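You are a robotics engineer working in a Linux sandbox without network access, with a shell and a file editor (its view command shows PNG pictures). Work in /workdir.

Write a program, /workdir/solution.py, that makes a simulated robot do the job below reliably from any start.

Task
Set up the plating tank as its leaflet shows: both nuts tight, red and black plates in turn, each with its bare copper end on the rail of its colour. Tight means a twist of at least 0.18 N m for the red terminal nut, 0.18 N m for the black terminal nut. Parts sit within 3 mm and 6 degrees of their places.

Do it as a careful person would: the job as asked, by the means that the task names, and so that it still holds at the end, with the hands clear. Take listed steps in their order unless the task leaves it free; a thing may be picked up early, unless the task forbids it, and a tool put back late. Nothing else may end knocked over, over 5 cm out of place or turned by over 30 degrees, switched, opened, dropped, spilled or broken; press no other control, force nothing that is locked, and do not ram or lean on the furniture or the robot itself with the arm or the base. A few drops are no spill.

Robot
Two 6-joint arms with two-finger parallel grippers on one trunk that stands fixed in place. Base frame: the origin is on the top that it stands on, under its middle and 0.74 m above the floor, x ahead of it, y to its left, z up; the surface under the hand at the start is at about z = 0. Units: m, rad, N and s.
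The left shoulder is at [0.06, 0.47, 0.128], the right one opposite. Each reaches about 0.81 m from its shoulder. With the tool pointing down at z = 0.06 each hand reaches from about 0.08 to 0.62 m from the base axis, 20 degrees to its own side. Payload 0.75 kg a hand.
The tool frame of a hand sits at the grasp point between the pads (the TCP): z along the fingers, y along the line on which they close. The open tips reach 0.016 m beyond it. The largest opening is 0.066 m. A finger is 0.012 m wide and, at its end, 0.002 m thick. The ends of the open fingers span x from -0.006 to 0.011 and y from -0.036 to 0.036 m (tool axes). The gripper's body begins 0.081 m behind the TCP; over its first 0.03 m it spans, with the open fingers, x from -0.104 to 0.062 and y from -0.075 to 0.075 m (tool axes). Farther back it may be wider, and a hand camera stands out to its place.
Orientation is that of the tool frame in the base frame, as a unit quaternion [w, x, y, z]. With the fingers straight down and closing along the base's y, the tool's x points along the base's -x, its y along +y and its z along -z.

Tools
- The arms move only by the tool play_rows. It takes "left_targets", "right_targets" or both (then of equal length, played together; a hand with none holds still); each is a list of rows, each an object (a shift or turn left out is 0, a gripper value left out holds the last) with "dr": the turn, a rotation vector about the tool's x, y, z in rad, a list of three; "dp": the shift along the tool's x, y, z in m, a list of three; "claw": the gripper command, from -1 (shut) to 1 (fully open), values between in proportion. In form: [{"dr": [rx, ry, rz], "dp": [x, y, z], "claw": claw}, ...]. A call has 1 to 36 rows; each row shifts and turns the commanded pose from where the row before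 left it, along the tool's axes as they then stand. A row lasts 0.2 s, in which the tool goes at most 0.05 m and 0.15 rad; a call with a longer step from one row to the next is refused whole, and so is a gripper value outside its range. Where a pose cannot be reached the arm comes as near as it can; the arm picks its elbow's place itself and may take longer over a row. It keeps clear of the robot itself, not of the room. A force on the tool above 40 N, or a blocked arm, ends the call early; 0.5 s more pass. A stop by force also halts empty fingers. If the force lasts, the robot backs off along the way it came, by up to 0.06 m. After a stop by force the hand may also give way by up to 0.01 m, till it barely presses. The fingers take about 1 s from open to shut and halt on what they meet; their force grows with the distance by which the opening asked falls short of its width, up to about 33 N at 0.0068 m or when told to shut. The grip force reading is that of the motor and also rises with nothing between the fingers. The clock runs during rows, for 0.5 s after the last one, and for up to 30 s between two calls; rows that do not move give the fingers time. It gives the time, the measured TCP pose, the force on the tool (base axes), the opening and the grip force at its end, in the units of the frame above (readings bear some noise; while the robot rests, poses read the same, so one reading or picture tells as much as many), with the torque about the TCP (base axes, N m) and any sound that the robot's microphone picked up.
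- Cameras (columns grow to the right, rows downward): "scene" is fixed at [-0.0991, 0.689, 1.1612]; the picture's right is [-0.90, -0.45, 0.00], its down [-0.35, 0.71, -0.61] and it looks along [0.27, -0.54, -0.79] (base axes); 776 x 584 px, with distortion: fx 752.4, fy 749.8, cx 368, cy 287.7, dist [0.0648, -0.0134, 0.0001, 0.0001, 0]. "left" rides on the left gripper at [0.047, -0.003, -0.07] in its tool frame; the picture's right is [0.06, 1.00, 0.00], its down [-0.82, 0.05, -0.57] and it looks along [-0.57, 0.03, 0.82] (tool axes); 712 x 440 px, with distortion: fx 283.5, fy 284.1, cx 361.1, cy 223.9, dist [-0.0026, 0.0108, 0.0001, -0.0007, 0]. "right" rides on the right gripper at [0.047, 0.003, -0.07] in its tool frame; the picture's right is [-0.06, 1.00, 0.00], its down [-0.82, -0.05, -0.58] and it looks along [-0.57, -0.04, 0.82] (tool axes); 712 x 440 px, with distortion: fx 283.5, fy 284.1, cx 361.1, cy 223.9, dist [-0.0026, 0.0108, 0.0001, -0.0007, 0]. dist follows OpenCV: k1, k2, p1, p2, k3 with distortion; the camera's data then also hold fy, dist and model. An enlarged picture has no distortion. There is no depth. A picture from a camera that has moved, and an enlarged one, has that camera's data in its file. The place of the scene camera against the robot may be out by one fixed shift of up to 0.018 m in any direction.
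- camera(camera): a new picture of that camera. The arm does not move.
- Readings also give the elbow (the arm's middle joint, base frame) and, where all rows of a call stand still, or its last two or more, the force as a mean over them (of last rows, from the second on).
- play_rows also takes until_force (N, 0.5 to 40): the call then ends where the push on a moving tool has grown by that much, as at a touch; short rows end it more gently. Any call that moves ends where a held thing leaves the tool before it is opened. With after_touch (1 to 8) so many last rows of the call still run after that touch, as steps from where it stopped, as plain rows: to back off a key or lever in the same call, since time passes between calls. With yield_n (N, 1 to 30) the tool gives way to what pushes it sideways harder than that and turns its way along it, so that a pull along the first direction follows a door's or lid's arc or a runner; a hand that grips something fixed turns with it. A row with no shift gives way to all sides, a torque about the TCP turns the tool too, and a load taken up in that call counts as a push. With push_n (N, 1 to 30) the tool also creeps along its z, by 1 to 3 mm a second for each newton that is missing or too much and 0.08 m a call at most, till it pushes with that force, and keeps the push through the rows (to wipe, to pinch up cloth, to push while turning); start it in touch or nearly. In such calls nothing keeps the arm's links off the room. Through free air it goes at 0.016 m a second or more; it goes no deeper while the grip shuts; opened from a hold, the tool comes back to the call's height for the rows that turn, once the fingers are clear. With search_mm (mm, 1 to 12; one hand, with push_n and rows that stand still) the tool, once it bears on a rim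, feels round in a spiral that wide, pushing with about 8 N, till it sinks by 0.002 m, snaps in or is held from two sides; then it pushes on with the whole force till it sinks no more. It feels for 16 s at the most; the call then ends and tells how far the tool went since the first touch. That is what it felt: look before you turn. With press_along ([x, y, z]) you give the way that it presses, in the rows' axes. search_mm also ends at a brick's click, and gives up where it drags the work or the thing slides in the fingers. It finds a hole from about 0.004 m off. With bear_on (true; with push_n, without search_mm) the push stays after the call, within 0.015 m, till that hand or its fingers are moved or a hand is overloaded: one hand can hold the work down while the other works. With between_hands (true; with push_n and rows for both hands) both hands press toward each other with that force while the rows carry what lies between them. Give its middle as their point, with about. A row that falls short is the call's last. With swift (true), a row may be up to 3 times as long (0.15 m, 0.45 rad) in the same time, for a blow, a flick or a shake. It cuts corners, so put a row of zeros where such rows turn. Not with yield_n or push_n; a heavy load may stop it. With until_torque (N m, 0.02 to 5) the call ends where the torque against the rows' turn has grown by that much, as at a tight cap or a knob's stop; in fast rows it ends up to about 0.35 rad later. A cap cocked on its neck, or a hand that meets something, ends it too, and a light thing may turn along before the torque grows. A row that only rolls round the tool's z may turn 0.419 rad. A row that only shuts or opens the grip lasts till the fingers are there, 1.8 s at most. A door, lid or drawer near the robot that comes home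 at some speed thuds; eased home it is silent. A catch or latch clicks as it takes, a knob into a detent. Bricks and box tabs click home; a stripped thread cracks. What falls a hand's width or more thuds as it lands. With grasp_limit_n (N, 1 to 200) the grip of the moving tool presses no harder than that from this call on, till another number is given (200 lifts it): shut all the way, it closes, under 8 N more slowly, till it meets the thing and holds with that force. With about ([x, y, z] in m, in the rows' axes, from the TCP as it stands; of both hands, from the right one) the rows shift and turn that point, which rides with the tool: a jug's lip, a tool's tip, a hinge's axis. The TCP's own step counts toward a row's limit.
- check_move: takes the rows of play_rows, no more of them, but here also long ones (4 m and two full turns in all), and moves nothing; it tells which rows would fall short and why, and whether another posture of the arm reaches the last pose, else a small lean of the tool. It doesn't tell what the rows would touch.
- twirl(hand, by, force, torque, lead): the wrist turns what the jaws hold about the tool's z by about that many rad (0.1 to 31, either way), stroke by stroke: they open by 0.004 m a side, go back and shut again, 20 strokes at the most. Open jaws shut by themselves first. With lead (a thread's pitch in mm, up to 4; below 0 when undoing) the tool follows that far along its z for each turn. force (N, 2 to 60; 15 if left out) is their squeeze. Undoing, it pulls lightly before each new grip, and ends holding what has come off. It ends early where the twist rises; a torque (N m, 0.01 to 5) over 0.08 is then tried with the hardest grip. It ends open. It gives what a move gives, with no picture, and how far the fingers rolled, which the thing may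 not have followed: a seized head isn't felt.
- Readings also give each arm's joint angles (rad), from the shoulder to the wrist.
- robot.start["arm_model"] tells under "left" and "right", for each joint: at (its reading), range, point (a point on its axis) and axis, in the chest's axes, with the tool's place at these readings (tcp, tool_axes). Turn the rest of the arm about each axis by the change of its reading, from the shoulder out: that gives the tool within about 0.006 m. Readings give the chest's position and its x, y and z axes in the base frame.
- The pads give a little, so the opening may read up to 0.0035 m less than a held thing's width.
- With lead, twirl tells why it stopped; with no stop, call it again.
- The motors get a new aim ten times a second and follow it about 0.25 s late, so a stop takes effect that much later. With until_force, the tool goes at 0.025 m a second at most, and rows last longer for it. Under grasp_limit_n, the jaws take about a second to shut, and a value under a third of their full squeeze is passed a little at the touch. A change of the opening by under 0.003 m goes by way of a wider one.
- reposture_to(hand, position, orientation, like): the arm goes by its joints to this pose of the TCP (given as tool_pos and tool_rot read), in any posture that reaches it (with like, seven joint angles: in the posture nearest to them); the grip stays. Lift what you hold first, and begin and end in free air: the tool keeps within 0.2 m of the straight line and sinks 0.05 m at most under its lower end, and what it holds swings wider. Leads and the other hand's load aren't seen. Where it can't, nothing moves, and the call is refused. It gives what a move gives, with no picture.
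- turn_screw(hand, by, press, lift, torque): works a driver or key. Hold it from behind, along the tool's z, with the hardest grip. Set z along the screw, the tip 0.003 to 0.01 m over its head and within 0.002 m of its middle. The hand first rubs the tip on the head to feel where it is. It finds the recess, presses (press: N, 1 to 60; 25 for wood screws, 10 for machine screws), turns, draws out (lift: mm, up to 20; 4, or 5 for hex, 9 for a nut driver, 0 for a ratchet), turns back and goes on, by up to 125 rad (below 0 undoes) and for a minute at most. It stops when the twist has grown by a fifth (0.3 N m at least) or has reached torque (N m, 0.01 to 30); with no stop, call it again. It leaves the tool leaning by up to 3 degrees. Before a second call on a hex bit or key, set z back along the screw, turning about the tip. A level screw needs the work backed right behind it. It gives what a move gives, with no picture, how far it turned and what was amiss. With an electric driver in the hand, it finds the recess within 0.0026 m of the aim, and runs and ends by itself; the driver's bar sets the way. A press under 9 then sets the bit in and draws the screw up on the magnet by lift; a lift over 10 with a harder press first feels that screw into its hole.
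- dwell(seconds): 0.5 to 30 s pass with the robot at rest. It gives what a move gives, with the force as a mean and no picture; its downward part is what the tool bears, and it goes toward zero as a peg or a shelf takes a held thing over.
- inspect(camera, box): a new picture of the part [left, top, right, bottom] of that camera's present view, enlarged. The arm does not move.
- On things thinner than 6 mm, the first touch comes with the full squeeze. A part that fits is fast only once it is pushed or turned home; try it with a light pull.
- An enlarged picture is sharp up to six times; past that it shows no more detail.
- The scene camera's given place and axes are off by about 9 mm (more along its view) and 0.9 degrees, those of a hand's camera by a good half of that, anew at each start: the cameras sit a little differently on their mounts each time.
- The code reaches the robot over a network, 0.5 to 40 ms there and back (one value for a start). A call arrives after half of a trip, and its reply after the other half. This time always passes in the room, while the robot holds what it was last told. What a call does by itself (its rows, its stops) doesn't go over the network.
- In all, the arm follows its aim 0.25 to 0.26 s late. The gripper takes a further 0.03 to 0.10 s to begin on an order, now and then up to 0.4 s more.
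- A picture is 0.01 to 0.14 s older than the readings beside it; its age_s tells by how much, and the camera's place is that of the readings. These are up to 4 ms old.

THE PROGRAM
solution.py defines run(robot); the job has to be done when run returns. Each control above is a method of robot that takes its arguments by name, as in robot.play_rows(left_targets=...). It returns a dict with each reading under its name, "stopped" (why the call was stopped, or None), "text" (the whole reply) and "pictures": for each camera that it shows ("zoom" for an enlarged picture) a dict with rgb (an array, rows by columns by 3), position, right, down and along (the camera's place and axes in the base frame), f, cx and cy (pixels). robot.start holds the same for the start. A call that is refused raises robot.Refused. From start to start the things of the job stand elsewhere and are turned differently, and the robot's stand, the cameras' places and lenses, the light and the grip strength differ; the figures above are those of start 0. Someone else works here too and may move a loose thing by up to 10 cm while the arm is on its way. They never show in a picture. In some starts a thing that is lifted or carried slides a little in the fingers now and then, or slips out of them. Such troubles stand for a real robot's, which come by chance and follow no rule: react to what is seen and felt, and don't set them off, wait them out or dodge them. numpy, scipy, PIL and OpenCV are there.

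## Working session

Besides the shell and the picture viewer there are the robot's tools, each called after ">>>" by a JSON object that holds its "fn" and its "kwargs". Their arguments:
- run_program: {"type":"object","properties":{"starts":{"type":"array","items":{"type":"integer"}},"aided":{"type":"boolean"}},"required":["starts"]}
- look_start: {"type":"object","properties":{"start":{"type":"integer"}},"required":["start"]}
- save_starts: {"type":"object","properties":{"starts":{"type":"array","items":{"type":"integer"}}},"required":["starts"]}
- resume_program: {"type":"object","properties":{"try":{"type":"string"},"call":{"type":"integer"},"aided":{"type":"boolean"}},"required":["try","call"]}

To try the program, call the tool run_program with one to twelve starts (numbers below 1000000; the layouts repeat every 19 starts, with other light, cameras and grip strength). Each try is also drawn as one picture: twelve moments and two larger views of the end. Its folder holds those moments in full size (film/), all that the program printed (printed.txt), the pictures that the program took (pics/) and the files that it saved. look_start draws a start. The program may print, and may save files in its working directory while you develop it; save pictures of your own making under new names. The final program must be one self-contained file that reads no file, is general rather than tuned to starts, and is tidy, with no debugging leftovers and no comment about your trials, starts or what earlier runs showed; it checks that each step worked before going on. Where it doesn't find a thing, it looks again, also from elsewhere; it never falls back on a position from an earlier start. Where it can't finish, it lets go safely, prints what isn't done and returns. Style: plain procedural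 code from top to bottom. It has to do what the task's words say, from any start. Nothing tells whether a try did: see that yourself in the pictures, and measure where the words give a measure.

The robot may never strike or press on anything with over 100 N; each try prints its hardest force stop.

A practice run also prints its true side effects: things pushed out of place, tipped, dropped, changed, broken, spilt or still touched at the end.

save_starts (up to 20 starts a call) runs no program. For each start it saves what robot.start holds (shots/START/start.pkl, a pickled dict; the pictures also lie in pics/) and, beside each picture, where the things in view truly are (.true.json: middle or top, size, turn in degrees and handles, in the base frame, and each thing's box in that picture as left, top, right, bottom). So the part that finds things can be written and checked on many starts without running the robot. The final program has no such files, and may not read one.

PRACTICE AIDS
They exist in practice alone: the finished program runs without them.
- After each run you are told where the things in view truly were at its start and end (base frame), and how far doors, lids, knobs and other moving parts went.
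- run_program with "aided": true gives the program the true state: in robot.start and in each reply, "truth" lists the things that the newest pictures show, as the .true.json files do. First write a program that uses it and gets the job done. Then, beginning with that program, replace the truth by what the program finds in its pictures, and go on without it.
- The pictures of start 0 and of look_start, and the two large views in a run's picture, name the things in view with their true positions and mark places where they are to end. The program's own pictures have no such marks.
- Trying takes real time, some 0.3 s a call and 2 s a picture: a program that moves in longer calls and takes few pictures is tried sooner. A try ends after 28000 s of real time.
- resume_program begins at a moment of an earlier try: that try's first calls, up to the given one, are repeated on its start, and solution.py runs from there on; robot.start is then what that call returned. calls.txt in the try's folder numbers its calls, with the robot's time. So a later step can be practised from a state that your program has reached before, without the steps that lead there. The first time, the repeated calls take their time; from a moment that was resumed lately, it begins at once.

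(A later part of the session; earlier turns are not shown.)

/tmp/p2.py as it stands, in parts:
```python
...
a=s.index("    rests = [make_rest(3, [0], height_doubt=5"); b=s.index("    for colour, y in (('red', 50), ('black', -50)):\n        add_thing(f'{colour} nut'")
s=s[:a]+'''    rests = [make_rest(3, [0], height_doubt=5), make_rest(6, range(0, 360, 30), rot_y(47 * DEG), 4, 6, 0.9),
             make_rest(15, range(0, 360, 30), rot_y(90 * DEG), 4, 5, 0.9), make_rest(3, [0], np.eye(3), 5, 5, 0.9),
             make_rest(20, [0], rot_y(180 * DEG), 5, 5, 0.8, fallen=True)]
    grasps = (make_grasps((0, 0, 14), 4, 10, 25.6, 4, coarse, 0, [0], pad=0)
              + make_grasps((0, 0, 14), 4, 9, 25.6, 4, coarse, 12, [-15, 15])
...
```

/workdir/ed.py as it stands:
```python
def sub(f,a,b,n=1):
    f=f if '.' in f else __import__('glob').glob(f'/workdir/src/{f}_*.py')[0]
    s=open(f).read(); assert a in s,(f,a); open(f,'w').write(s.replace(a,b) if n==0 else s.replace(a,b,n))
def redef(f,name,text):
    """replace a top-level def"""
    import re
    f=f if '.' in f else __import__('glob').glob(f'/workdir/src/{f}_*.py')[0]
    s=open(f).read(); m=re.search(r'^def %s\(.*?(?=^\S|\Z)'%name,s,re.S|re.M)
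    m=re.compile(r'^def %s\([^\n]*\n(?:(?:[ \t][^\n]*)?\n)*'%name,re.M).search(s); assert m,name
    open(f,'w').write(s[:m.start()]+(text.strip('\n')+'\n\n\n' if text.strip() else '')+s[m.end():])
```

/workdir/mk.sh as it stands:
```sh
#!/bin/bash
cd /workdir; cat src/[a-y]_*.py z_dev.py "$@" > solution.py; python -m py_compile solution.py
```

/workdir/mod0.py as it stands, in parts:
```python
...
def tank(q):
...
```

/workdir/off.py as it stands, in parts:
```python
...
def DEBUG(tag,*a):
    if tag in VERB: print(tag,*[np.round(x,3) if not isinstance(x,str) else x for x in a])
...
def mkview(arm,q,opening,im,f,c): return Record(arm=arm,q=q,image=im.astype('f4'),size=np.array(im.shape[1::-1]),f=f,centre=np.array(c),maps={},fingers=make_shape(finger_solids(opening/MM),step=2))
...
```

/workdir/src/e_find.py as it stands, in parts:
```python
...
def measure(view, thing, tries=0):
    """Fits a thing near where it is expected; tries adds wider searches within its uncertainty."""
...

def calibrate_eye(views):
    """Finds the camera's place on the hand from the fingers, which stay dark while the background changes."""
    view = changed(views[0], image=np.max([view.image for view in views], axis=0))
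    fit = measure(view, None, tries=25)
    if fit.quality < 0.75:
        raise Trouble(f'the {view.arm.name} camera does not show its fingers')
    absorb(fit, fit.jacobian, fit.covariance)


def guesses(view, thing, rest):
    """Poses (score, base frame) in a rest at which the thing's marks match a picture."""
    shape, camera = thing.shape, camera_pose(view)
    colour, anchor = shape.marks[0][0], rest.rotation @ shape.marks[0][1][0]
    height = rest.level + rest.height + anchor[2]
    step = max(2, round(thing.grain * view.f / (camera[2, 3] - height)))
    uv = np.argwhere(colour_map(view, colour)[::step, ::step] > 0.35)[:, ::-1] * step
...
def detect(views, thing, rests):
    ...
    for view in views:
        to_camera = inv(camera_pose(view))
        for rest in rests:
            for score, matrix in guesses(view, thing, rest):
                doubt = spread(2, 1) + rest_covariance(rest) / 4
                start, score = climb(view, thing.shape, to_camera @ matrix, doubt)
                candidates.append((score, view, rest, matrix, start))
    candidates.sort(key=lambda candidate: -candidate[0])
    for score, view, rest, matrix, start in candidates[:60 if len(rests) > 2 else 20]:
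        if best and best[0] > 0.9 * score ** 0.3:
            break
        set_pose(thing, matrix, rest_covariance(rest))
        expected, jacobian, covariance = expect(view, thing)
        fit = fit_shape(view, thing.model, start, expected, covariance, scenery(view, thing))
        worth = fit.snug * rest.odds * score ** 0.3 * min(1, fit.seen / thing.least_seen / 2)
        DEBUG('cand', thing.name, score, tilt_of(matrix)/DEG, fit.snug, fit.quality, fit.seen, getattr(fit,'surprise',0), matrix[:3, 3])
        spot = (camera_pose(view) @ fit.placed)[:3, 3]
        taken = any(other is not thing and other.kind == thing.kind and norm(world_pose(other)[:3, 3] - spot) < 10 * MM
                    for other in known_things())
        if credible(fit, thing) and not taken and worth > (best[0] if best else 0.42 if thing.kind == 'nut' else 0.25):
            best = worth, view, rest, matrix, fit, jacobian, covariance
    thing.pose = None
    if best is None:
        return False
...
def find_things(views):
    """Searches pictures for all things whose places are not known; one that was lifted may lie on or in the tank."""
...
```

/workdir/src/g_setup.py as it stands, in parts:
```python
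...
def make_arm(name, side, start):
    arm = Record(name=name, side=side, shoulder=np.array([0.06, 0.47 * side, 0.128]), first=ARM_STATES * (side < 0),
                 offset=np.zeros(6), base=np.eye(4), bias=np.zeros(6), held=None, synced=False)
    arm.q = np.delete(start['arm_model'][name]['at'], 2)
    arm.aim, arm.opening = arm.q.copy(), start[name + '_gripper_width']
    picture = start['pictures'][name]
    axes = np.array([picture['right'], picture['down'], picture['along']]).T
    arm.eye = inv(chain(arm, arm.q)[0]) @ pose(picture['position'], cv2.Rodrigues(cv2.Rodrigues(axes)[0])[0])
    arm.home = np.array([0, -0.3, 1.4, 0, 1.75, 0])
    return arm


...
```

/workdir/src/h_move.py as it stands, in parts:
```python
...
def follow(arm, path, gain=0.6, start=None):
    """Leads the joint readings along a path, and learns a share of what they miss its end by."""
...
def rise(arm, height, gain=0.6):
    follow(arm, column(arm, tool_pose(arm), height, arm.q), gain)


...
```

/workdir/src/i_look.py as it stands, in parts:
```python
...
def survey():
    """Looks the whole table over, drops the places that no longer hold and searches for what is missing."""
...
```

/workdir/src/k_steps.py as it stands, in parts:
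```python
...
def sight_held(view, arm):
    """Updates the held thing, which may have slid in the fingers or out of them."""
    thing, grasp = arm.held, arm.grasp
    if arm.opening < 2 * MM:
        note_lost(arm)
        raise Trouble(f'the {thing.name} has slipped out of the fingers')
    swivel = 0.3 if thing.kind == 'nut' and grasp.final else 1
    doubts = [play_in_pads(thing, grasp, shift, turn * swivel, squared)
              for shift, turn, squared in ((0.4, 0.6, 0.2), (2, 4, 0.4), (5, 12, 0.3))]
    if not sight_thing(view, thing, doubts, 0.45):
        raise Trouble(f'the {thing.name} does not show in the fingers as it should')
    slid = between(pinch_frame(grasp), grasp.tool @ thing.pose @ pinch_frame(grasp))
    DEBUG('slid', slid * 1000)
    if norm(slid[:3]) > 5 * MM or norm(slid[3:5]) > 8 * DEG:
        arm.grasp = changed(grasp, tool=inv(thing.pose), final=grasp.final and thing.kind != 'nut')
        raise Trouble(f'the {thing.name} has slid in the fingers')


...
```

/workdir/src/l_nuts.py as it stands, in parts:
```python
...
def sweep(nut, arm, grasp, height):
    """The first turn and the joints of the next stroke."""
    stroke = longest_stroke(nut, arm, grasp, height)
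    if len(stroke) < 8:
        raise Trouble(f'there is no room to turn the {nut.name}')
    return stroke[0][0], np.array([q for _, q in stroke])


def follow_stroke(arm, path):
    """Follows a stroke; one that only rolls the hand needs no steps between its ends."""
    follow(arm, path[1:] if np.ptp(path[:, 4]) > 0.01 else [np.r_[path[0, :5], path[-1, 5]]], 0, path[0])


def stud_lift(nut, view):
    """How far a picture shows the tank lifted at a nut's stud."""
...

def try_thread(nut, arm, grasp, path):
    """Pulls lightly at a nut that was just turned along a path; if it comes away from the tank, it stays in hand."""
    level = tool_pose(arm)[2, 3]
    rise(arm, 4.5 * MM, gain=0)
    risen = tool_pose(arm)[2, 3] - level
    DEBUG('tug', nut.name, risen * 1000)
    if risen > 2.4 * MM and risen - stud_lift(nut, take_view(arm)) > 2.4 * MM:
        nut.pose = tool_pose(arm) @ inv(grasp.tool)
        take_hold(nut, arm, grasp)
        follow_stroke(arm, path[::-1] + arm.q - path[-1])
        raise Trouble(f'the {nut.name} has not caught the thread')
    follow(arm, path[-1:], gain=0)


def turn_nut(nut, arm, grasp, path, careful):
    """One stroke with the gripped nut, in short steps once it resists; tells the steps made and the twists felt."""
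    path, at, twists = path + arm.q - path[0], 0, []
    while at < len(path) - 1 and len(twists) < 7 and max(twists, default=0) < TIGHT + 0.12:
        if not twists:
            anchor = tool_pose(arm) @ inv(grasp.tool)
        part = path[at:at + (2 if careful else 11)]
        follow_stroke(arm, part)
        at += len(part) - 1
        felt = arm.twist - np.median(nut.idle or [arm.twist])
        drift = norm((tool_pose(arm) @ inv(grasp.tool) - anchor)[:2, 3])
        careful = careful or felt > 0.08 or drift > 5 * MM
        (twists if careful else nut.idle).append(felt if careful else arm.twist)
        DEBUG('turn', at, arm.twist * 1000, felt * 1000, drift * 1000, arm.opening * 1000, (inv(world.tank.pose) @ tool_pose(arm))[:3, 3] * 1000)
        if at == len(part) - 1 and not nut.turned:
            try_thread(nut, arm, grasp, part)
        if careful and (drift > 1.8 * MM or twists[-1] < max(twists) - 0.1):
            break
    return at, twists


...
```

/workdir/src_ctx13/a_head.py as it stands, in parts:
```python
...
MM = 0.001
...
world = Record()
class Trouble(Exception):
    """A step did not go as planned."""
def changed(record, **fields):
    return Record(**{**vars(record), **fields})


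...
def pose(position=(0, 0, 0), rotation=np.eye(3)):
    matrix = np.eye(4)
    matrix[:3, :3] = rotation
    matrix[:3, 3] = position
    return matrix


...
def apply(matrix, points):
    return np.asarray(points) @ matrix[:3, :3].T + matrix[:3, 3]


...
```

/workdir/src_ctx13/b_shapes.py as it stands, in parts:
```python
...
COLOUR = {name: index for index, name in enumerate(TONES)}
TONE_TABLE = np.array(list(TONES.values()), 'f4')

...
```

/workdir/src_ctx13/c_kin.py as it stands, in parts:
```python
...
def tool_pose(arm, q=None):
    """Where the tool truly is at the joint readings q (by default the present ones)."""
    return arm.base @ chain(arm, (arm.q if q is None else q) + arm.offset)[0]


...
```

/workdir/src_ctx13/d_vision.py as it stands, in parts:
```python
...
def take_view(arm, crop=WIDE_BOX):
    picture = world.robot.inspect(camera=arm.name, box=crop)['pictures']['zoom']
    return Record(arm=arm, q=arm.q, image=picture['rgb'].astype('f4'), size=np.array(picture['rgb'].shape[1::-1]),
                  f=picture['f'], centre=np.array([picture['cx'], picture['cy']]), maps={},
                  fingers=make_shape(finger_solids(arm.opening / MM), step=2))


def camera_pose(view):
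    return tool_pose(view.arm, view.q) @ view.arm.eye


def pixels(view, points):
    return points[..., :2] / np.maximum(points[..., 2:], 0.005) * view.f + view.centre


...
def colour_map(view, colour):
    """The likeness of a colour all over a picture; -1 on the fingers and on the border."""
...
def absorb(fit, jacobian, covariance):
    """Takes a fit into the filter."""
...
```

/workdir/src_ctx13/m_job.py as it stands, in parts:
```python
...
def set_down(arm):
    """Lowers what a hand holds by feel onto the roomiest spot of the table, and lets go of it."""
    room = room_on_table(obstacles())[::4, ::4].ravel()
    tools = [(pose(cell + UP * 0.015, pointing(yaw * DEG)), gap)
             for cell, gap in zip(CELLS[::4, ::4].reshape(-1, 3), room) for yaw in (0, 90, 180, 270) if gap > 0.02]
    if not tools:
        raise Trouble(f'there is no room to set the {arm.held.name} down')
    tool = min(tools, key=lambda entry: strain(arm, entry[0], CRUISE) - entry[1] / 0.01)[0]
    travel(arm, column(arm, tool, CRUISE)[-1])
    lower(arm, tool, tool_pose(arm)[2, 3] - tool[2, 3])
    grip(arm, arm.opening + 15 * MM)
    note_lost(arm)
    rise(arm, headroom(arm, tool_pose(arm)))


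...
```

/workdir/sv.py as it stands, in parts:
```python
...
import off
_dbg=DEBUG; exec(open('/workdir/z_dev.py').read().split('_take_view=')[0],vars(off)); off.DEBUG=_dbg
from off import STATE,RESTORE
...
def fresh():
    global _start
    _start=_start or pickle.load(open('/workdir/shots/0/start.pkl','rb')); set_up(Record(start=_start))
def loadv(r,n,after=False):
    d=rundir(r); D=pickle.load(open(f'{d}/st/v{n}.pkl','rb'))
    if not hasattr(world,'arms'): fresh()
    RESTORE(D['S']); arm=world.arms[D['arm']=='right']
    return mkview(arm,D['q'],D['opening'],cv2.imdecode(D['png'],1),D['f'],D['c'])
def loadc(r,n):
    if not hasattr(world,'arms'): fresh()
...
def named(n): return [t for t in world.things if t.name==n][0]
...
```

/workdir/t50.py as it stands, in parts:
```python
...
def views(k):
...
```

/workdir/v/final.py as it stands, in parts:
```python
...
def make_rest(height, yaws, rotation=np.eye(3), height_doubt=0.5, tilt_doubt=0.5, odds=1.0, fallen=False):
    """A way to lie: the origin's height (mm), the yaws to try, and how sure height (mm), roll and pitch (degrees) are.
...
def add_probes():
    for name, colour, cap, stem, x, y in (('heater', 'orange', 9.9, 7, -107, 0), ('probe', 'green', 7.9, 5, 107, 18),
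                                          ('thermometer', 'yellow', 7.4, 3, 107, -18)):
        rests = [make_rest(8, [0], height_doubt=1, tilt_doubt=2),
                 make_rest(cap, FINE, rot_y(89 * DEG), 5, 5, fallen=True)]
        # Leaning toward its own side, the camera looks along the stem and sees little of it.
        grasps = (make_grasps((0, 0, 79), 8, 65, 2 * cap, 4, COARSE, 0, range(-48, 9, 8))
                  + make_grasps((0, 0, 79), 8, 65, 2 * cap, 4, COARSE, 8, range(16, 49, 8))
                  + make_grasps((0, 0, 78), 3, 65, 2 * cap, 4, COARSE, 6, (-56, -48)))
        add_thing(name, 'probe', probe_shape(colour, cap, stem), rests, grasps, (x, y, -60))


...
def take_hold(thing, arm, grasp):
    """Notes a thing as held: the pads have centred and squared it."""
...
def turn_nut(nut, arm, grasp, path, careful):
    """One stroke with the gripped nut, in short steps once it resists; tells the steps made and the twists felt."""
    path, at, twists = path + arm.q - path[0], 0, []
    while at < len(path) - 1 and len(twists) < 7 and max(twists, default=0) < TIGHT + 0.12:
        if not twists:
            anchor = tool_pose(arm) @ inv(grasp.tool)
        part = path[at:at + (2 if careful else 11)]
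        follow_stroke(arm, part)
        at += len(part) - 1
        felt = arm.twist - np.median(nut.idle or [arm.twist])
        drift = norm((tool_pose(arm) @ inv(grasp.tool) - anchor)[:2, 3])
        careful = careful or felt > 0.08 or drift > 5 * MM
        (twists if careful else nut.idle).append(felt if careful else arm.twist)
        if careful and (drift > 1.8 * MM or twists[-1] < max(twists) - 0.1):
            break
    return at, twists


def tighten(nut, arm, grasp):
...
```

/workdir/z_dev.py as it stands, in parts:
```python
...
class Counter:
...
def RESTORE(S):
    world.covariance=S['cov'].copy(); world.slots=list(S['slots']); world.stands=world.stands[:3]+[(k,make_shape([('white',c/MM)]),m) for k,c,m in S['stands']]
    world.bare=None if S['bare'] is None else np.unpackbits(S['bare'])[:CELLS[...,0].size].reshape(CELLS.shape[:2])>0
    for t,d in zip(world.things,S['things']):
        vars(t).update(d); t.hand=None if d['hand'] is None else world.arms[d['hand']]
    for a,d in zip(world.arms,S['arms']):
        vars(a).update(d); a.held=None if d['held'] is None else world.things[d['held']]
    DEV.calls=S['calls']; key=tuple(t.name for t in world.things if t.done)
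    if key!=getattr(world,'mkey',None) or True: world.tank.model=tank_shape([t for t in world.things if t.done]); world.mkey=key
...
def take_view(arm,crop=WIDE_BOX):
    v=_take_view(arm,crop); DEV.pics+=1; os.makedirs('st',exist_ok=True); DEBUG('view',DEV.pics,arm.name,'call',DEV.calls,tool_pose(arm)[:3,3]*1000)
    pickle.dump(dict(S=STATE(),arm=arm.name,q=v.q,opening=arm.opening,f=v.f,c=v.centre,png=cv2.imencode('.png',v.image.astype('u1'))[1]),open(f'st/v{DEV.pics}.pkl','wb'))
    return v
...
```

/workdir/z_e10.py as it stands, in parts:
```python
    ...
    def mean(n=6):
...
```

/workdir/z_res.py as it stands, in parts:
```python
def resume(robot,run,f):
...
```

View /workdir/v/a.png

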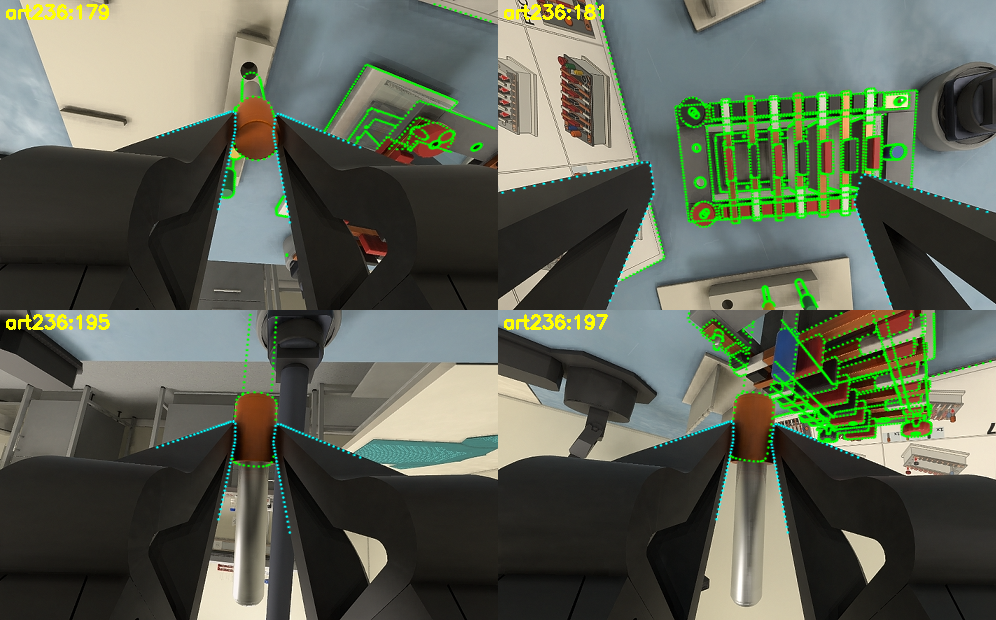

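```bash
cd /workdir; export OMP_NUM_THREADS=1 OPENBLAS_NUM_THREADS=1; cp -r src src_ctx13b; cat > e17.py <<'EOF'
from ed import *
sub('k','''    swivel = 0.3 if thing.kind == 'nut' and grasp.final else 1
''','''    # What hangs under its pinch slides rather than swivels.
    swivel = 1 if thing.kind in ('sparger', 'rail') or not grasp.final else min(0.2 + 0.1 * thing.failures, 1)
''')
sub('e','''        DEBUG('cand',''','''        if thing.kind == 'probe' and rest.fallen:
            # Only the steel stem tells which way a probe lies.
            worth *= np.sqrt(fit.support / (2 * fit.seen + 1e-9))
        DEBUG('cand',''')
sub('e','candidates[:60 if len(rests) > 2 else 20]','candidates[:60]')
redef('e','calibrate_eye','''
def calibrate_eye(views):
    """Finds a camera's place on the hand, and its colour balance, from the fingers, which are dark in all pictures."""
    arm, view = views[0].arm, changed(views[0], image=np.max([view.image for view in views], axis=0), maps={})
    fit = measure(view, None, tries=25)
    if fit.quality < 0.75:
        raise Trouble(f'the {arm.name} camera does not show its fingers')
    absorb(fit, fit.jacobian, fit.covariance)
    inside = cv2.erode((colour_map(view, COLOUR['black']) < 0).astype('u1'), np.ones((15, 15))) > 0
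    gains = FINGER_RGB / np.median(cv2.blur(np.mean([view.image for view in views], axis=0), (5, 5))[inside], axis=0)
    DEBUG('gains', gains * 100)
    arm.gains = arm.gains * gains
    for view in views:
        view.image *= gains
''')
sub('d','''image=picture['rgb'].astype('f4'), size=np.array(picture['rgb'].shape[1::-1]),
''','''image=picture['rgb'] * arm.gains, size=np.array(picture['rgb'].shape[1::-1]),
''')
sub('g','''bias=np.zeros(6), held=None, synced=False)''','''bias=np.zeros(6), gains=np.ones(3, 'f4'), held=None, synced=False)''')
sub('b','''TONE_TABLE =''','''FINGER_RGB = np.array([32.8, 31.3, 27.4], 'f4')
TONE_TABLE =''')
sub('z_dev.py',"v.image.astype('u1')","v.image.round().clip(0,255).astype('u1')")
EOF
python e17.py; cat > t62.py <<'EOF'
# replay the first survey: worth of each find and distance from the run's own find
from sv import *
import off,re
runs=sys.argv[1:] or sorted(glob.glob('runs/032_*')+glob.glob('runs/038_*')+glob.glob('runs/044_*'))
for r in runs:
    c=min(int(re.findall(r'c(\d+)',f)[-1]) for f in glob.glob(r+'/st/c*.pkl')); loadc(r,c)
    old=[(t.name.rstrip(' 1234'),(inv(world.tank.pose)@t.pose)[:3,3]) for t in world.things if t.pose is not None]
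    raw=[pickle.load(open(f'{r}/st/v{n}.pkl','rb')) for n in range(1,12)]
    fresh(); RESTORE(raw[0]['S'])
    def mk(n):
        D=raw[n]; arm=world.arms[D['arm']=='right']; return mkview(arm,D['q'],D['opening'],cv2.imdecode(D['png'],1)*getattr(arm,'gains',1),D['f'],D['c'])
    it=iter(range(9)); off.view_from=lambda *a,**k: mk(next(it)); off.grip=lambda *a: None
    off.view_of=lambda arm,*a: mk(9 if arm.name=='right' else 10)
    W={}; G=[]
    off.DEBUG=lambda tag,*a: W.update({a[0]:a[1]}) if tag=='found' else G.append(a[0].round().astype(int).tolist()) if tag=='gains' else None
    off.DEBUG_IF=bool; t0=time.time()
    try: survey()
    except Trouble as e: print('TROUBLE',e)
    odd=[t.name+(' MISSING' if t.pose is None else ' new') for t in world.things if t.grasps and (t.pose is None or min([norm((inv(world.tank.pose)@t.pose)[:3,3]-p) for n,p in old if n==t.name.rstrip(' 1234')]+[1])>0.012)]
    print(r[-3:],round(time.time()-t0),*['%.2f'%min([w for n,w in W.items() if k in n]+[9]) for k in ('tank','plate','sparger','rail','nut','probe')],odd,'|',G,flush=True)
EOF
(SRC=/workdir/src_ctx13b timeout 560 python t62.py > v/t62a.txt 2>&1 & timeout 560 python t62.py > v/t62b.txt 2>&1; wait); paste -d' ' v/t62a.txt v/t62b.txt | sed 's/\[\]//g; s/,//g' | cut -c1-260
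```

```text
190 9 0.92 0.72 0.71 0.77 0.86 0.90  |  190 13 0.95 0.70 0.71 0.76 0.85 0.90  | [[79 75 72] [79 73 68]]
191 10 0.92 0.73 0.84 0.76 0.86 0.93  |  191 13 0.92 0.76 0.83 0.76 0.86 0.91  | [[99 98 98] [119 110 101]]
192 16 0.92 0.72 0.65 0.76 0.80 0.94  |  192 15 0.92 0.73 0.70 0.77 0.88 0.95  | [[81 87 95] [95 96 100]]
193 16 0.96 0.64 0.78 0.88 0.80 0.92  |  193 16 0.96 0.63 0.79 0.87 0.80 0.97  | [[102 98 96] [108 109 107]]
194 19 0.86 0.80 0.66 0.76 0.77 0.91  |  194 15 0.86 0.83 0.66 0.76 0.79 0.90  | [[100 103 105] [109 117 125]]
195 10 0.85 0.65 0.78 0.80 0.89 0.97  |  195 14 0.86 0.64 0.77 0.80 0.88 0.98  | [[79 81 81] [77 73 69]]
196 12 0.96 0.82 0.80 0.80 0.73 0.94  |  196 14 0.94 0.83 0.79 0.79 0.74 0.94  | [[78 78 81] [69 68 67]]
197 13 0.87 0.70 0.75 0.57 0.86 0.90  |  197 14 0.90 0.71 0.79 0.57 0.82 0.92  | [[138 134 126] [98 92 80]]
198 14 0.86 0.80 0.80 0.63 0.65 0.93  |  198 11 0.86 0.79 0.79 0.64 0.70 0.93  | [[99 103 112] [115 114 116]]
199 13 0.88 0.68 0.83 0.78 0.84 0.92  |  199 14 0.88 0.67 0.82 0.78 0.83 0.92  | [[85 86 84] [98 100 96]]
200 13 0.92 0.73 0.71 0.78 0.70 0.91  |  200 13 0.83 0.81 0.71 0.78 0.85 0.91  | [[107 105 98] [105 101 92]]
201 16 0.93 0.73 0.76 0.80 0.77 0.92  |  201 12 0.90 0.72 0.76 0.81 0.78 0.92  | [[116 120 125] [107 111 114]]
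214 11 0.92 0.69 0.68 0.80 0.88 0.93  |  214 10 0.92 0.70 0.67 0.80 0.89 0.97  | [[100 99 100] [102 103 104]]
215 8 0.95 0.82 0.76 0.80 0.75 0.98  |  215 12 0.97 0.84 0.79 0.82 0.71 0.97  | [[55 54 51] [105 103 94]]
216 12 0.95 0.72 0.83 0.65 0.91 0.91 ['sparger new' 'red rail new' 'black rail new' 'red nut new'] |  216 11 0.95 0.72 0.84 0.63 0.89 0.92 ['sparger new' 'red rail new' 'black rail new' 'red nut new'] | [[110 105 104] [136 133 140]]
217 10 0.88 0.80 0.81 0.65 0.73 0.93  |  217 13 0.90 0.81 0.81 0.71 0.72 0.93  | [[72 73 68] [82 84 81]]
218 15 0.87 0.70 0.82 0.80 0.83 0.96  |  218 13 0.87 0.71 0.83 0.80 0.84 0.96  | [[107 107 109] [127 132 139]]
219 13 0.87 0.72 0.66 0.76 0.86 0.95  |  219 13 0.87 0.73 0.67 0.76 0.86 0.95  | [[111 108 108] [99 97 96]]
220 12 0.90 0.75 0.77 0.87 0.78 0.94  |  220 13 0.92 0.79 0.77 0.84 0.78 0.93  | [[96 92 86] [118 110 98]]
221 13 0.94 0.76 0.48 0.75 0.81 0.91  |  221 14 0.94 0.76 0.44 0.75 0.76 0.92  | [[81 78 80] [102 103 111]]
222 11 0.92 0.70 0.82 0.85 0.89 0.96  |  222 12 0.92 0.70 0.82 0.85 0.86 0.96  | [[100 98 98] [100 97 95]]
223 11 0.91 0.79 0.81 0.81 0.72 0.92  |  223 12 0.92 0.79 0.81 0.81 0.71 0.92  | [[93 92 91] [110 105 103]]
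224 11 0.97 0.67 0.77 0.66 0.68 0.92  |  224 14 0.97 0.70 0.79 0.66 0.73 0.98  | [[107 111 111] [111 109 101]]
225 16 0.83 0.64 0.81 0.76 0.83 0.97  |  225 17 0.84 0.64 0.82 0.77 0.78 0.98  | [[106 100 96] [102 102 101]]
216 15 0.96 0.70 0.83 0.66 0.91 0.93  |  216 11 0.96 0.70 0.84 0.66 0.86 0.94  | [[110 105 104] [136 133 140]]
226 14 0.94 0.70 0.50 0.74 0.81 0.90  |  226 16 0.94 0.71 0.54 0.76 0.68 0.92  | [[63 65 68] [93 95 100]]
227 11 0.90 0.73 0.84 0.77 0.93 0.94  |  227 15 0.90 0.71 0.78 0.78 0.90 0.94  | [[92 91 97] [93 92 93]]
228 16 0.89 0.69 0.73 0.76 0.84 0.87  |  228 14 0.93 0.69 0.73 0.77 0.87 0.90  | [[102 102 104] [85 87 88]]
229 14 0.90 0.76 0.78 0.74 0.77 0.91  |  229 14 0.90 0.69 0.78 0.73 0.77 0.90  | [[97 96 94] [90 92 93]]
230 15 0.86 0.72 0.49 0.77 0.81 0.95  |  230 15 0.86 0.72 0.56 0.77 0.79 0.97  | [[88 87 86] [106 110 113]]
231 14 0.73 0.41 0.74 0.77 0.75 0.92 ['red plate 1 MISSING' 'red plate 2 new' 'red plate 3 MISSING' 'black plate 1 MISSING' 'black plate 2 MISSING' 'black plate 3 MISSING'] |  231 20 0.96 0.62 0.71 0.81 0.78 0.96 ['red plate 1 new' 'red plate 3 new' 'red plate
232 11 0.92 0.76 0.72 0.74 0.75 0.91  |  232 14 0.92 0.79 0.71 0.73 0.78 0.96  | [[87 82 81] [114 106 101]]
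233 16 0.88 0.81 0.58 0.76 0.77 0.89  |  233 16 0.88 0.83 0.56 0.78 0.79 0.92  | [[69 72 73] [106 107 108]]
234 15 0.90 0.80 0.49 0.76 0.67 0.88  |  234 19 0.89 0.79 0.55 0.76 0.67 0.87  | [[91 89 84] [112 108 102]]
235 17 0.91 0.77 0.78 0.67 0.77 0.92  |  235 17 0.94 0.76 0.84 0.67 0.88 0.88  | [[91 92 100] [97 94 96]]
236 13 0.91 0.83 0.81 0.65 0.74 0.93  |  236 16 0.92 0.81 0.81 0.66 0.70 0.93  | [[81 80 79] [95 92 87]]
```

```bash
cd /workdir; export OMP_NUM_THREADS=1 OPENBLAS_NUM_THREADS=1; grep ^231 v/t62b.txt | sed 's/.*|//'; cat > e18.py <<'EOF'
from ed import *
sub('e','''    DEBUG('gains', gains * 100)
''','''    gains /= gains.mean()
    DEBUG('gains', gains * 100)
''')
EOF
python e18.py; cat > t63.py <<'EOF'
from sv import *
import off
V=[loadv('runs/044_start236',n) for n in range(181,191)]
h=named('heater')
for seed in range(3):
    world.random=np.random.default_rng(seed); h.pose=None; L=[]
    off.DEBUG=lambda tag,*a: L.append(a[1]) if tag=='found' else None
    find_things(V); print(np.round(L,2),h.pose[:3,3].round(3),h.pose[:3,2].round(2))
EOF
(python t62.py runs/044_start231 runs/038_start215 runs/044_start226 runs/038_start221 runs/032_start197 runs/032_start200 runs/044_start230 runs/044_start234 > v/t62b.txt & (SRC=/workdir/src_ctx13b python t63.py; python t63.py); wait); sed 's/\[\]//g; s/,//g; s/plate//g' v/t62b.txt; grep -h "^tug" runs/044_*/debug.txt | awk '{print $4}' | sort -n | tr '\n' ' '; for r in 227 231 234; do grep "^tug\|^left.*nut\|not caught" runs/044_start$r/debug.txt | grep -B1 "^tug" | grep -v "^--" | cut -c1-48 | paste - - ; done
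```

```text
 [[86, 90, 94], [100, 82, 70]]
[0.66] [0.55  0.638 0.01 ] [-0.12 -0.99  0.05]
[0.67] [0.551 0.638 0.01 ] [-0.12 -0.99  0.05]
[0.61] [0.551 0.638 0.011] [-0.12 -0.99  0.05]
[0.47] [0.55  0.638 0.01 ] [-0.12 -0.99  0.05]
[0.48] [0.551 0.638 0.01 ] [-0.12 -0.99  0.05]
[0.43] [0.551 0.638 0.011] [-0.12 -0.99  0.05]
231 19 0.96 0.62 0.73 0.81 0.78 0.93 ['red  1 new' 'red  3 new' 'red  4 new' 'black  1 new' 'black  2 new' 'black  3 new'] | [[96 100 104] [119 98 83]]
215 12 0.97 0.86 0.76 0.79 0.75 0.97  | [[103 101 96] [104 102 93]]
226 17 0.94 0.71 0.50 0.76 0.84 0.88  | [[97 99 104] [97 99 104]]
221 15 0.94 0.76 0.55 0.73 0.79 0.89  | [[102 98 100] [97 98 105]]
197 17 0.90 0.71 0.74 0.57 0.80 0.90  | [[104 101 95] [109 102 89]]
200 13 0.83 0.82 0.71 0.78 0.85 0.92  | [[103 102 95] [105 102 93]]
230 13 0.86 0.71 0.50 0.77 0.81 0.95  | [[101 100 99] [96 100 103]]
234 14 0.90 0.80 0.55 0.76 0.68 0.90  | [[103 101 96] [105 100 95]]
0.01 0.03 0.06 0.08 0.1 0.11 0.12 0.13 0.13 0.2 0.24 0.32 0.41 0.53 0.6 0.61 0.8 0.8 0.81 0.88 1.18 1.43 1.6 2.01 3.91 4.21 4.54 4.89 5.4 left black nut -1.84 [ 0.2 -0.3 -1.7 -0.7 -0.7 -	tug black nut 0.06
left red nut -0.26 [ 0.7  0.  -0.2 -1.5 -6.7  0.	tug red nut 3.91
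left red nut -0.57 [-0.3  0.  -0.5 -1.3 -3.4 -1.	tug red nut 4.21
left red nut -0.81 [-0.2  0.5 -0.7  0.7 -1.4 -0.	tug red nut 0.88
left black nut 0.4 [ 0.4 -0.2  0.4  4.1 -1.5  1.	tug black nut 1.18
left red nut -1.73 [ 0.1  0.9 -0.6  2.   4.1 -2.	tug red nut 5.4
left red nut 1.24 [ 0.5 -0.1  1.4  5.1  4.  -1.1	tug red nut 0.01
left red nut -0.28 [ 0.3  0.2 -0.2 -0.5 -6.2 -0.	tug red nut 2.01
left black nut -1.05 [-0.9 -0.1 -1.1 -1.7  0.2 -	tug black nut 4.54
left black nut -0.7 [-0.7 -0.5 -0.8 -1.6 -0.9 -4	tug black nut 4.89
left black nut -0.84 [-1.2  0.  -0.8 -0.4  1.6  	tug black nut 0.53
```

```bash
cd /workdir; export OMP_NUM_THREADS=1 OPENBLAS_NUM_THREADS=1; for r in 227 231 234; do grep "on stud" runs/044_start$r/debug.txt | cut -c7-36 | tr '\n' ';'; echo; done; cat > t63.py <<'EOF'
from sv import *
import off
V=[loadv('runs/044_start236',n) for n in range(181,191)]
h=named('heater'); h.pose=None
fs=off.fit_shape; L=[]
def f2(view,*a,**k):
    f=fs(view,*a,**k); m=camera_pose(view)@f.placed
    if abs(m[1,3]-.55)<.12 and f.quality>.5: L.append(([v is view for v in V].index(True),m[:3,2].round(1),round(f.snug,2),round(f.quality,2),round(f.seen*1000),round(f.support*1000)))
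    return f
off.fit_shape=f2; find_things(V)
for l in L[:14]: print(l)
v=V[L[0][0]]; u=pixels(v,apply(inv(camera_pose(v))@h.pose,np.array([[0,0,.075]])))[0].astype(int); print(u,v.size)
im=np.pad(v.image.astype('u1'),((90,90),(90,90),(0,0)))[u[1]:u[1]+180,u[0]:u[0]+180]; cv2.imwrite('v/a.png',cv2.resize(im[...,::-1],None,fx=3,fy=3))
EOF
python t63.py
```

```text
black nut on stud call 319 t 4;red nut on stud call 537 t 816;red nut on stud call 554 t 833;red nut on stud call 571 t 849;
black nut on stud call 261 t 4;red nut on stud call 478 t 738;red nut on stud call 557 t 877;
red nut on stud call 294 t 457;black nut on stud call 491 t 7;black nut on stud call 513 t 7;black nut on stud call 533 t 7;
(2, array([ 0.1, -1. , -0. ]), np.float64(0.61), np.float64(0.79), 55, 55)
(2, array([-0.1,  1. ,  0. ]), np.float64(0.47), np.float64(0.62), 46, 106)
(2, array([-0.1, -1. ,  0. ]), np.float64(0.71), np.float64(0.87), 59, 59)
(3, array([-0.1, -1. ,  0. ]), np.float64(0.81), np.float64(0.91), 46, 46)
(3, array([-0.1, -1. ,  0.1]), np.float64(0.83), np.float64(0.96), 48, 48)
[196 427] [712 443]
```

View /workdir/v/a.png

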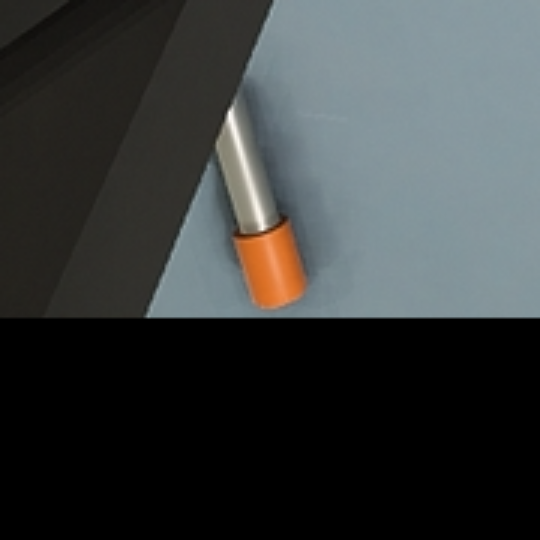

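```bash
cd /workdir; export OMP_NUM_THREADS=1 OPENBLAS_NUM_THREADS=1; cat > e19.py <<'EOF'
from ed import *
sub('e','worth *= np.sqrt(fit.support / (2 * fit.seen + 1e-9))','worth *= fit.support / (1.6 * fit.seen + 1e-9)')
sub('m','- entry[1] / 0.01)[0]','- min(entry[1], 0.08) / 0.01)[0]')
sub('z_dev.py',"vars(a).update(d); a.held","vars(a).update(d); a.held")
EOF
python e19.py; sed -i 's/^for l in L.*/print(h.pose[:3,2])/' t63.py; python t63.py; cat > z_e21.py <<'EOF'
def truth_off(name):
    try:
        g=lambda n:[t for t in DEV.last['truth'] if n in t['name']][0]
        t,n=g('tank'),g(name)
        return ' '.join(map(str,[t['centre'],t['yaw'],n['centre'],n['yaw'],n['tilt']]))
    except Exception as e: return '-'
def run(robot):
    run,c,name={True:('044_start227','c537','red nut')}.get(robot.start['t']>810) or (('044_start231','c478','red nut') if robot.start['t']<740 else ('044_start234','c491','black nut'))
    T=resume(robot,run,c); nut=T[name]; arm=min(world.arms,key=lambda a:tool_pose(a)[2,3]); grasp=arm.grasp
    def tr(): take_view(arm); return truth_off(name.split()[0]+' terminal')
    def tug(tag):
        q=arm.q; z=tool_pose(arm)[2,3]; a=tr(); h=(z-z0)*1000; rise(arm,4.5*MM,0); DEBUG('TUG',tag,'h',h,'rose',(tool_pose(arm)[2,3]-z)*1000,a,'->',tr()[-32:]); follow(arm,[q],gain=0)
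    z0=tool_pose(arm)[2,3]; DEBUG('TUG start',tr())
    turn,path=sweep(nut,arm,grasp,0); path=path+arm.q-path[0]
    for k in range(0,len(path)-1,10):
        follow_stroke(arm,path[k:k+11])
        if k: tug(str(k*4+40))
EOF
./mk.sh z_res.py z_e21.py
```

```text
[-0.0898  0.9957  0.0205]
[195 424] [712 443]
```

>>> {"fn": "resume_program", "kwargs": {"try": "044_start227", "call": 537, "aided": true}}

```text
start 227: the program ran to its end; ended at 845 s after 37 calls; force stops 0; side effects: pt nut red is still touched; picture: runs/045_start227/film.png
truly, at the start (base frame, m): plating tank middle [0.294, -0.12, 0.054], turned 178.0 degrees; air sparger middle [0.314, 0.173, 0.069], turned -1.0 degrees; red bus rail middle [0.351, 0.289, 0.023], turned -1.0 degrees; black bus rail middle [0.284, -0.021, 0.007], turned 2.0 degrees; anode plate middle [0.259, -0.313, 0.062], turned -55.0 degrees; cathode plate middle [0.332, -0.418, 0.062], turned -55.0 degrees; anode plate middle [0.277, -0.339, 0.062], turned -55.0 degrees; cathode plate middle [0.35, -0.444, 0.062], turned -55.0 degrees; anode plate middle [0.296, -0.365, 0.062], turned -55.0 degrees; cathode plate middle [0.369, -0.47, 0.062], turned -55.0 degrees; anode plate middle [0.314, -0.391, 0.062], turned -55.0 degrees; immersion heater middle [0.389, 0.101, 0.053], turned -91.0 degrees; stem thermometer middle [0.334, 0.101, 0.053], turned -91.0 degrees; reference probe middle [0.284, 0.102, 0.053], turned -91.0 degrees; red terminal nut middle [0.514, 0.158, 0.009], turned -173.0 degrees; black terminal nut middle [0.453, 0.145, 0.017], turned -167.0 degrees
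truly, at the end (base frame, m): plating tank middle [0.294, -0.121, 0.054], turned 178.0 degrees; air sparger middle [0.295, -0.122, 0.077], turned 178.0 degrees; red bus rail middle [0.293, -0.17, 0.103], turned 178.0 degrees; black bus rail middle [0.296, -0.07, 0.103], turned 178.0 degrees; anode plate middle [0.259, -0.313, 0.062], turned -55.0 degrees; cathode plate middle [0.332, -0.418, 0.062], turned -55.0 degrees; anode plate middle [0.277, -0.339, 0.062], turned -55.0 degrees; cathode plate middle [0.35, -0.444, 0.062], turned -55.0 degrees; anode plate middle [0.296, -0.365, 0.062], turned -55.0 degrees; cathode plate middle [0.369, -0.47, 0.062], turned -55.0 degrees; anode plate middle [0.314, -0.391, 0.062], turned -55.0 degrees; immersion heater middle [0.389, 0.101, 0.053], turned -91.0 degrees; stem thermometer middle [0.334, 0.101, 0.053], turned -91.0 degrees; reference probe middle [0.284, 0.102, 0.053], turned -91.0 degrees; red terminal nut middle [0.189, -0.167, 0.115], turned -17.0 degrees; black terminal nut middle [0.192, -0.067, 0.109], turned 71.0 degrees
```

>>> {"fn": "resume_program", "kwargs": {"try": "044_start234", "call": 491, "aided": true}}

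```text
start 234: the program ran to its end; ended at 778 s after 42 calls; force stops 0; side effects: pt nut black is still touched; picture: runs/046_start234/film.png
truly, at the start (base frame, m): plating tank middle [0.263, -0.034, 0.054], turned -179.0 degrees; air sparger middle [0.318, 0.284, 0.069], turned 1.0 degrees; red bus rail middle [0.366, 0.477, 0.007], turned 163.0 degrees; black bus rail middle [0.353, 0.355, 0.023], turned 1.0 degrees; anode plate middle [0.272, -0.19, 0.062], turned -76.0 degrees; cathode plate middle [0.303, -0.314, 0.062], turned -76.0 degrees; anode plate middle [0.28, -0.221, 0.062], turned -76.0 degrees; cathode plate middle [0.311, -0.345, 0.062], turned -76.0 degrees; anode plate middle [0.288, -0.252, 0.062], turned -76.0 degrees; cathode plate middle [0.319, -0.376, 0.062], turned -76.0 degrees; anode plate middle [0.295, -0.283, 0.062], turned -76.0 degrees; immersion heater middle [0.396, 0.214, 0.053], turned -89.0 degrees; stem thermometer middle [0.341, 0.213, 0.053], turned -89.0 degrees; reference probe middle [0.291, 0.212, 0.053], turned -89.0 degrees; red terminal nut middle [0.464, 0.208, 0.017], turned 0.0 degrees; black terminal nut middle [0.512, 0.382, 0.013], turned -89.0 degrees
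truly, at the end (base frame, m): plating tank middle [0.265, -0.03, 0.054], turned 179.0 degrees; air sparger middle [0.265, -0.031, 0.077], turned 179.0 degrees; red bus rail middle [0.264, -0.08, 0.103], turned 179.0 degrees; black bus rail middle [0.266, 0.019, 0.103], turned -1.0 degrees; anode plate middle [0.272, -0.19, 0.062], turned -76.0 degrees; cathode plate middle [0.303, -0.314, 0.062], turned -76.0 degrees; anode plate middle [0.28, -0.221, 0.062], turned -76.0 degrees; cathode plate middle [0.311, -0.345, 0.062], turned -76.0 degrees; anode plate middle [0.288, -0.252, 0.062], turned -76.0 degrees; cathode plate middle [0.319, -0.376, 0.062], turned -76.0 degrees; anode plate middle [0.295, -0.283, 0.062], turned -76.0 degrees; immersion heater middle [0.396, 0.214, 0.053], turned -89.0 degrees; stem thermometer middle [0.341, 0.213, 0.053], turned -89.0 degrees; reference probe middle [0.291, 0.212, 0.053], turned -89.0 degrees; red terminal nut middle [0.16, -0.078, 0.109], turned 121.0 degrees; black terminal nut middle [0.162, 0.022, 0.115], turned 38.0 degrees
```

```bash
cd /workdir; grep -h TUG runs/045_start227/debug.txt runs/046_start234/debug.txt
```

```text
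TUG start [0.294, -0.117, 0.054] 176.0 [0.188, -0.159, 0.117] -65.0 2
TUG 80 h -0.0 rose 4.7 [0.294, -0.116, 0.054] 176.0 [0.187, -0.16, 0.117] -141.0 1 -> 0 [0.188, -0.16, 0.121] -141.0 1
TUG 120 h -1.01 rose 0.59 [0.294, -0.117, 0.054] 177.0 [0.187, -0.16, 0.115] -180.0 0 ->  [0.188, -0.162, 0.116] -179.0 0
TUG 160 h -1.31 rose 0.89 [0.294, -0.116, 0.054] 176.0 [0.187, -0.16, 0.115] 141.0 0 -> 0 [0.188, -0.162, 0.116] 142.0 0
TUG 200 h -1.32 rose 1.29 [0.294, -0.117, 0.054] 177.0 [0.187, -0.162, 0.115] 102.0 0 -> 0 [0.188, -0.163, 0.116] 102.0 0
TUG 240 h -1.02 rose 0.49 [0.294, -0.118, 0.054] 177.0 [0.187, -0.163, 0.115] 63.0 0 -> .0 [0.188, -0.164, 0.116] 63.0 0
TUG 280 h -1.33 rose 0.59 [0.294, -0.119, 0.054] 177.0 [0.187, -0.164, 0.115] 23.0 0 -> .0 [0.188, -0.165, 0.116] 23.0 0
TUG 320 h -1.64 rose 0.59 [0.294, -0.119, 0.054] 178.0 [0.188, -0.165, 0.115] -17.0 0 -> 0 [0.189, -0.167, 0.115] -17.0 0
TUG start [0.263, -0.035, 0.054] -179.0 [0.158, 0.014, 0.115] 1.0 0
TUG 80 h -0.19 rose 0.07 [0.263, -0.035, 0.054] -179.0 [0.158, 0.013, 0.115] -79.0 0 -> .0 [0.159, 0.015, 0.116] -79.0 0
TUG 120 h -0.39 rose 0.08 [0.263, -0.034, 0.054] -179.0 [0.159, 0.014, 0.115] -118.0 0 -> 0 [0.159, 0.015, 0.115] -118.0 0
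TUG 160 h -0.41 rose 0.53 [0.263, -0.034, 0.054] -179.0 [0.159, 0.015, 0.115] -159.0 0 -> .0 [0.16, 0.017, 0.116] -159.0 0
TUG 200 h -0.64 rose 0.82 [0.264, -0.033, 0.054] -180.0 [0.16, 0.017, 0.115] 162.0 0 -> .0 [0.161, 0.019, 0.116] 162.0 0
TUG 240 h -0.54 rose 0.63 [0.264, -0.032, 0.054] -180.0 [0.16, 0.018, 0.115] 122.0 0 -> 9.0 [0.162, 0.02, 0.116] 122.0 0
TUG 280 h -0.77 rose 0.64 [0.264, -0.031, 0.054] 179.0 [0.161, 0.02, 0.115] 82.0 0 -> 9.0 [0.162, 0.022, 0.116] 82.0 1
TUG 320 h -1.09 rose 1.04 [0.264, -0.031, 0.054] 180.0 [0.161, 0.019, 0.115] 42.0 0 -> 9.0 [0.162, 0.022, 0.116] 42.0 1
TUG 360 h -1.0 rose 0.36 [0.265, -0.031, 0.054] 179.0 [0.161, 0.02, 0.115] 38.0 0 -> 9.0 [0.162, 0.022, 0.115] 38.0 0
```

```bash
cd /workdir; cat > e20.py <<'EOF'
from ed import *
redef('l','try_thread','''
def thread_holds(nut, arm):
    """Pulls lightly at a gripped nut and sets it down again; tells whether it stayed on its stud."""
    q, level = arm.q, tool_pose(arm)[2, 3]
    rise(arm, 4.5 * MM, gain=0)
    risen = tool_pose(arm)[2, 3] - level
    DEBUG('tug', nut.name, risen * 1000)
    stayed = risen < 2.4 * MM or risen - stud_lift(nut, take_view(arm)) < 2.4 * MM
    follow(arm, [q], gain=0)
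    return stayed
''')
sub('l','''    """One stroke with the gripped nut, in short steps once it resists; tells the steps made and the twists felt."""
    path, at, twists = path + arm.q - path[0], 0, []
''','''    """One stroke with the gripped nut, in short steps once it resists; tells the steps made and the twists felt.

    A nut that has not caught the thread by the end of its first stroke stays in the hand.
    """
    path, at, twists, loose = path + arm.q - path[0], 0, [], not nut.turned
''')
sub('l','''        if at == len(part) - 1 and not nut.turned:
            try_thread(nut, arm, grasp, part)
''','''        if loose and (careful or at % 20 == 0 or at == len(path) - 1):
            loose = not thread_holds(nut, arm)
''')
sub('l','''            break
    return at, twists
''','''            break
    if loose:
        nut.pose = tool_pose(arm) @ inv(grasp.tool)
        take_hold(nut, arm, grasp)
        follow_stroke(arm, path[at::-1])
        raise Trouble(f'the {nut.name} has not caught the thread')
    return at, twists
''')
sub('g','''        rests = [make_rest(8, [0], height_doubt=1, tilt_doubt=2),
''','''        rests = [make_rest(8, [0], height_doubt=1, tilt_doubt=2), make_rest(0, [0], odds=0.9, fallen=True),
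''')
sub('e',"if thing.kind == 'probe' and rest.fallen:","if thing.kind == 'probe' and len(rest.yaws) > 1:")
EOF
python e20.py; python final.py; ./mk.sh; cat > z_e8b.py <<'EOF'
_run=run
def run(robot):
    _run(Counter(robot)); DEBUG('END','t',DEV.t,'cpu',time.process_time())
EOF
./mk.sh z_e8b.py; df -h /workdir | tail -1
```

```text
unused top ['run']
twice set()
1947 lines
/dev/vda        252G   14G   68G  17% /
```

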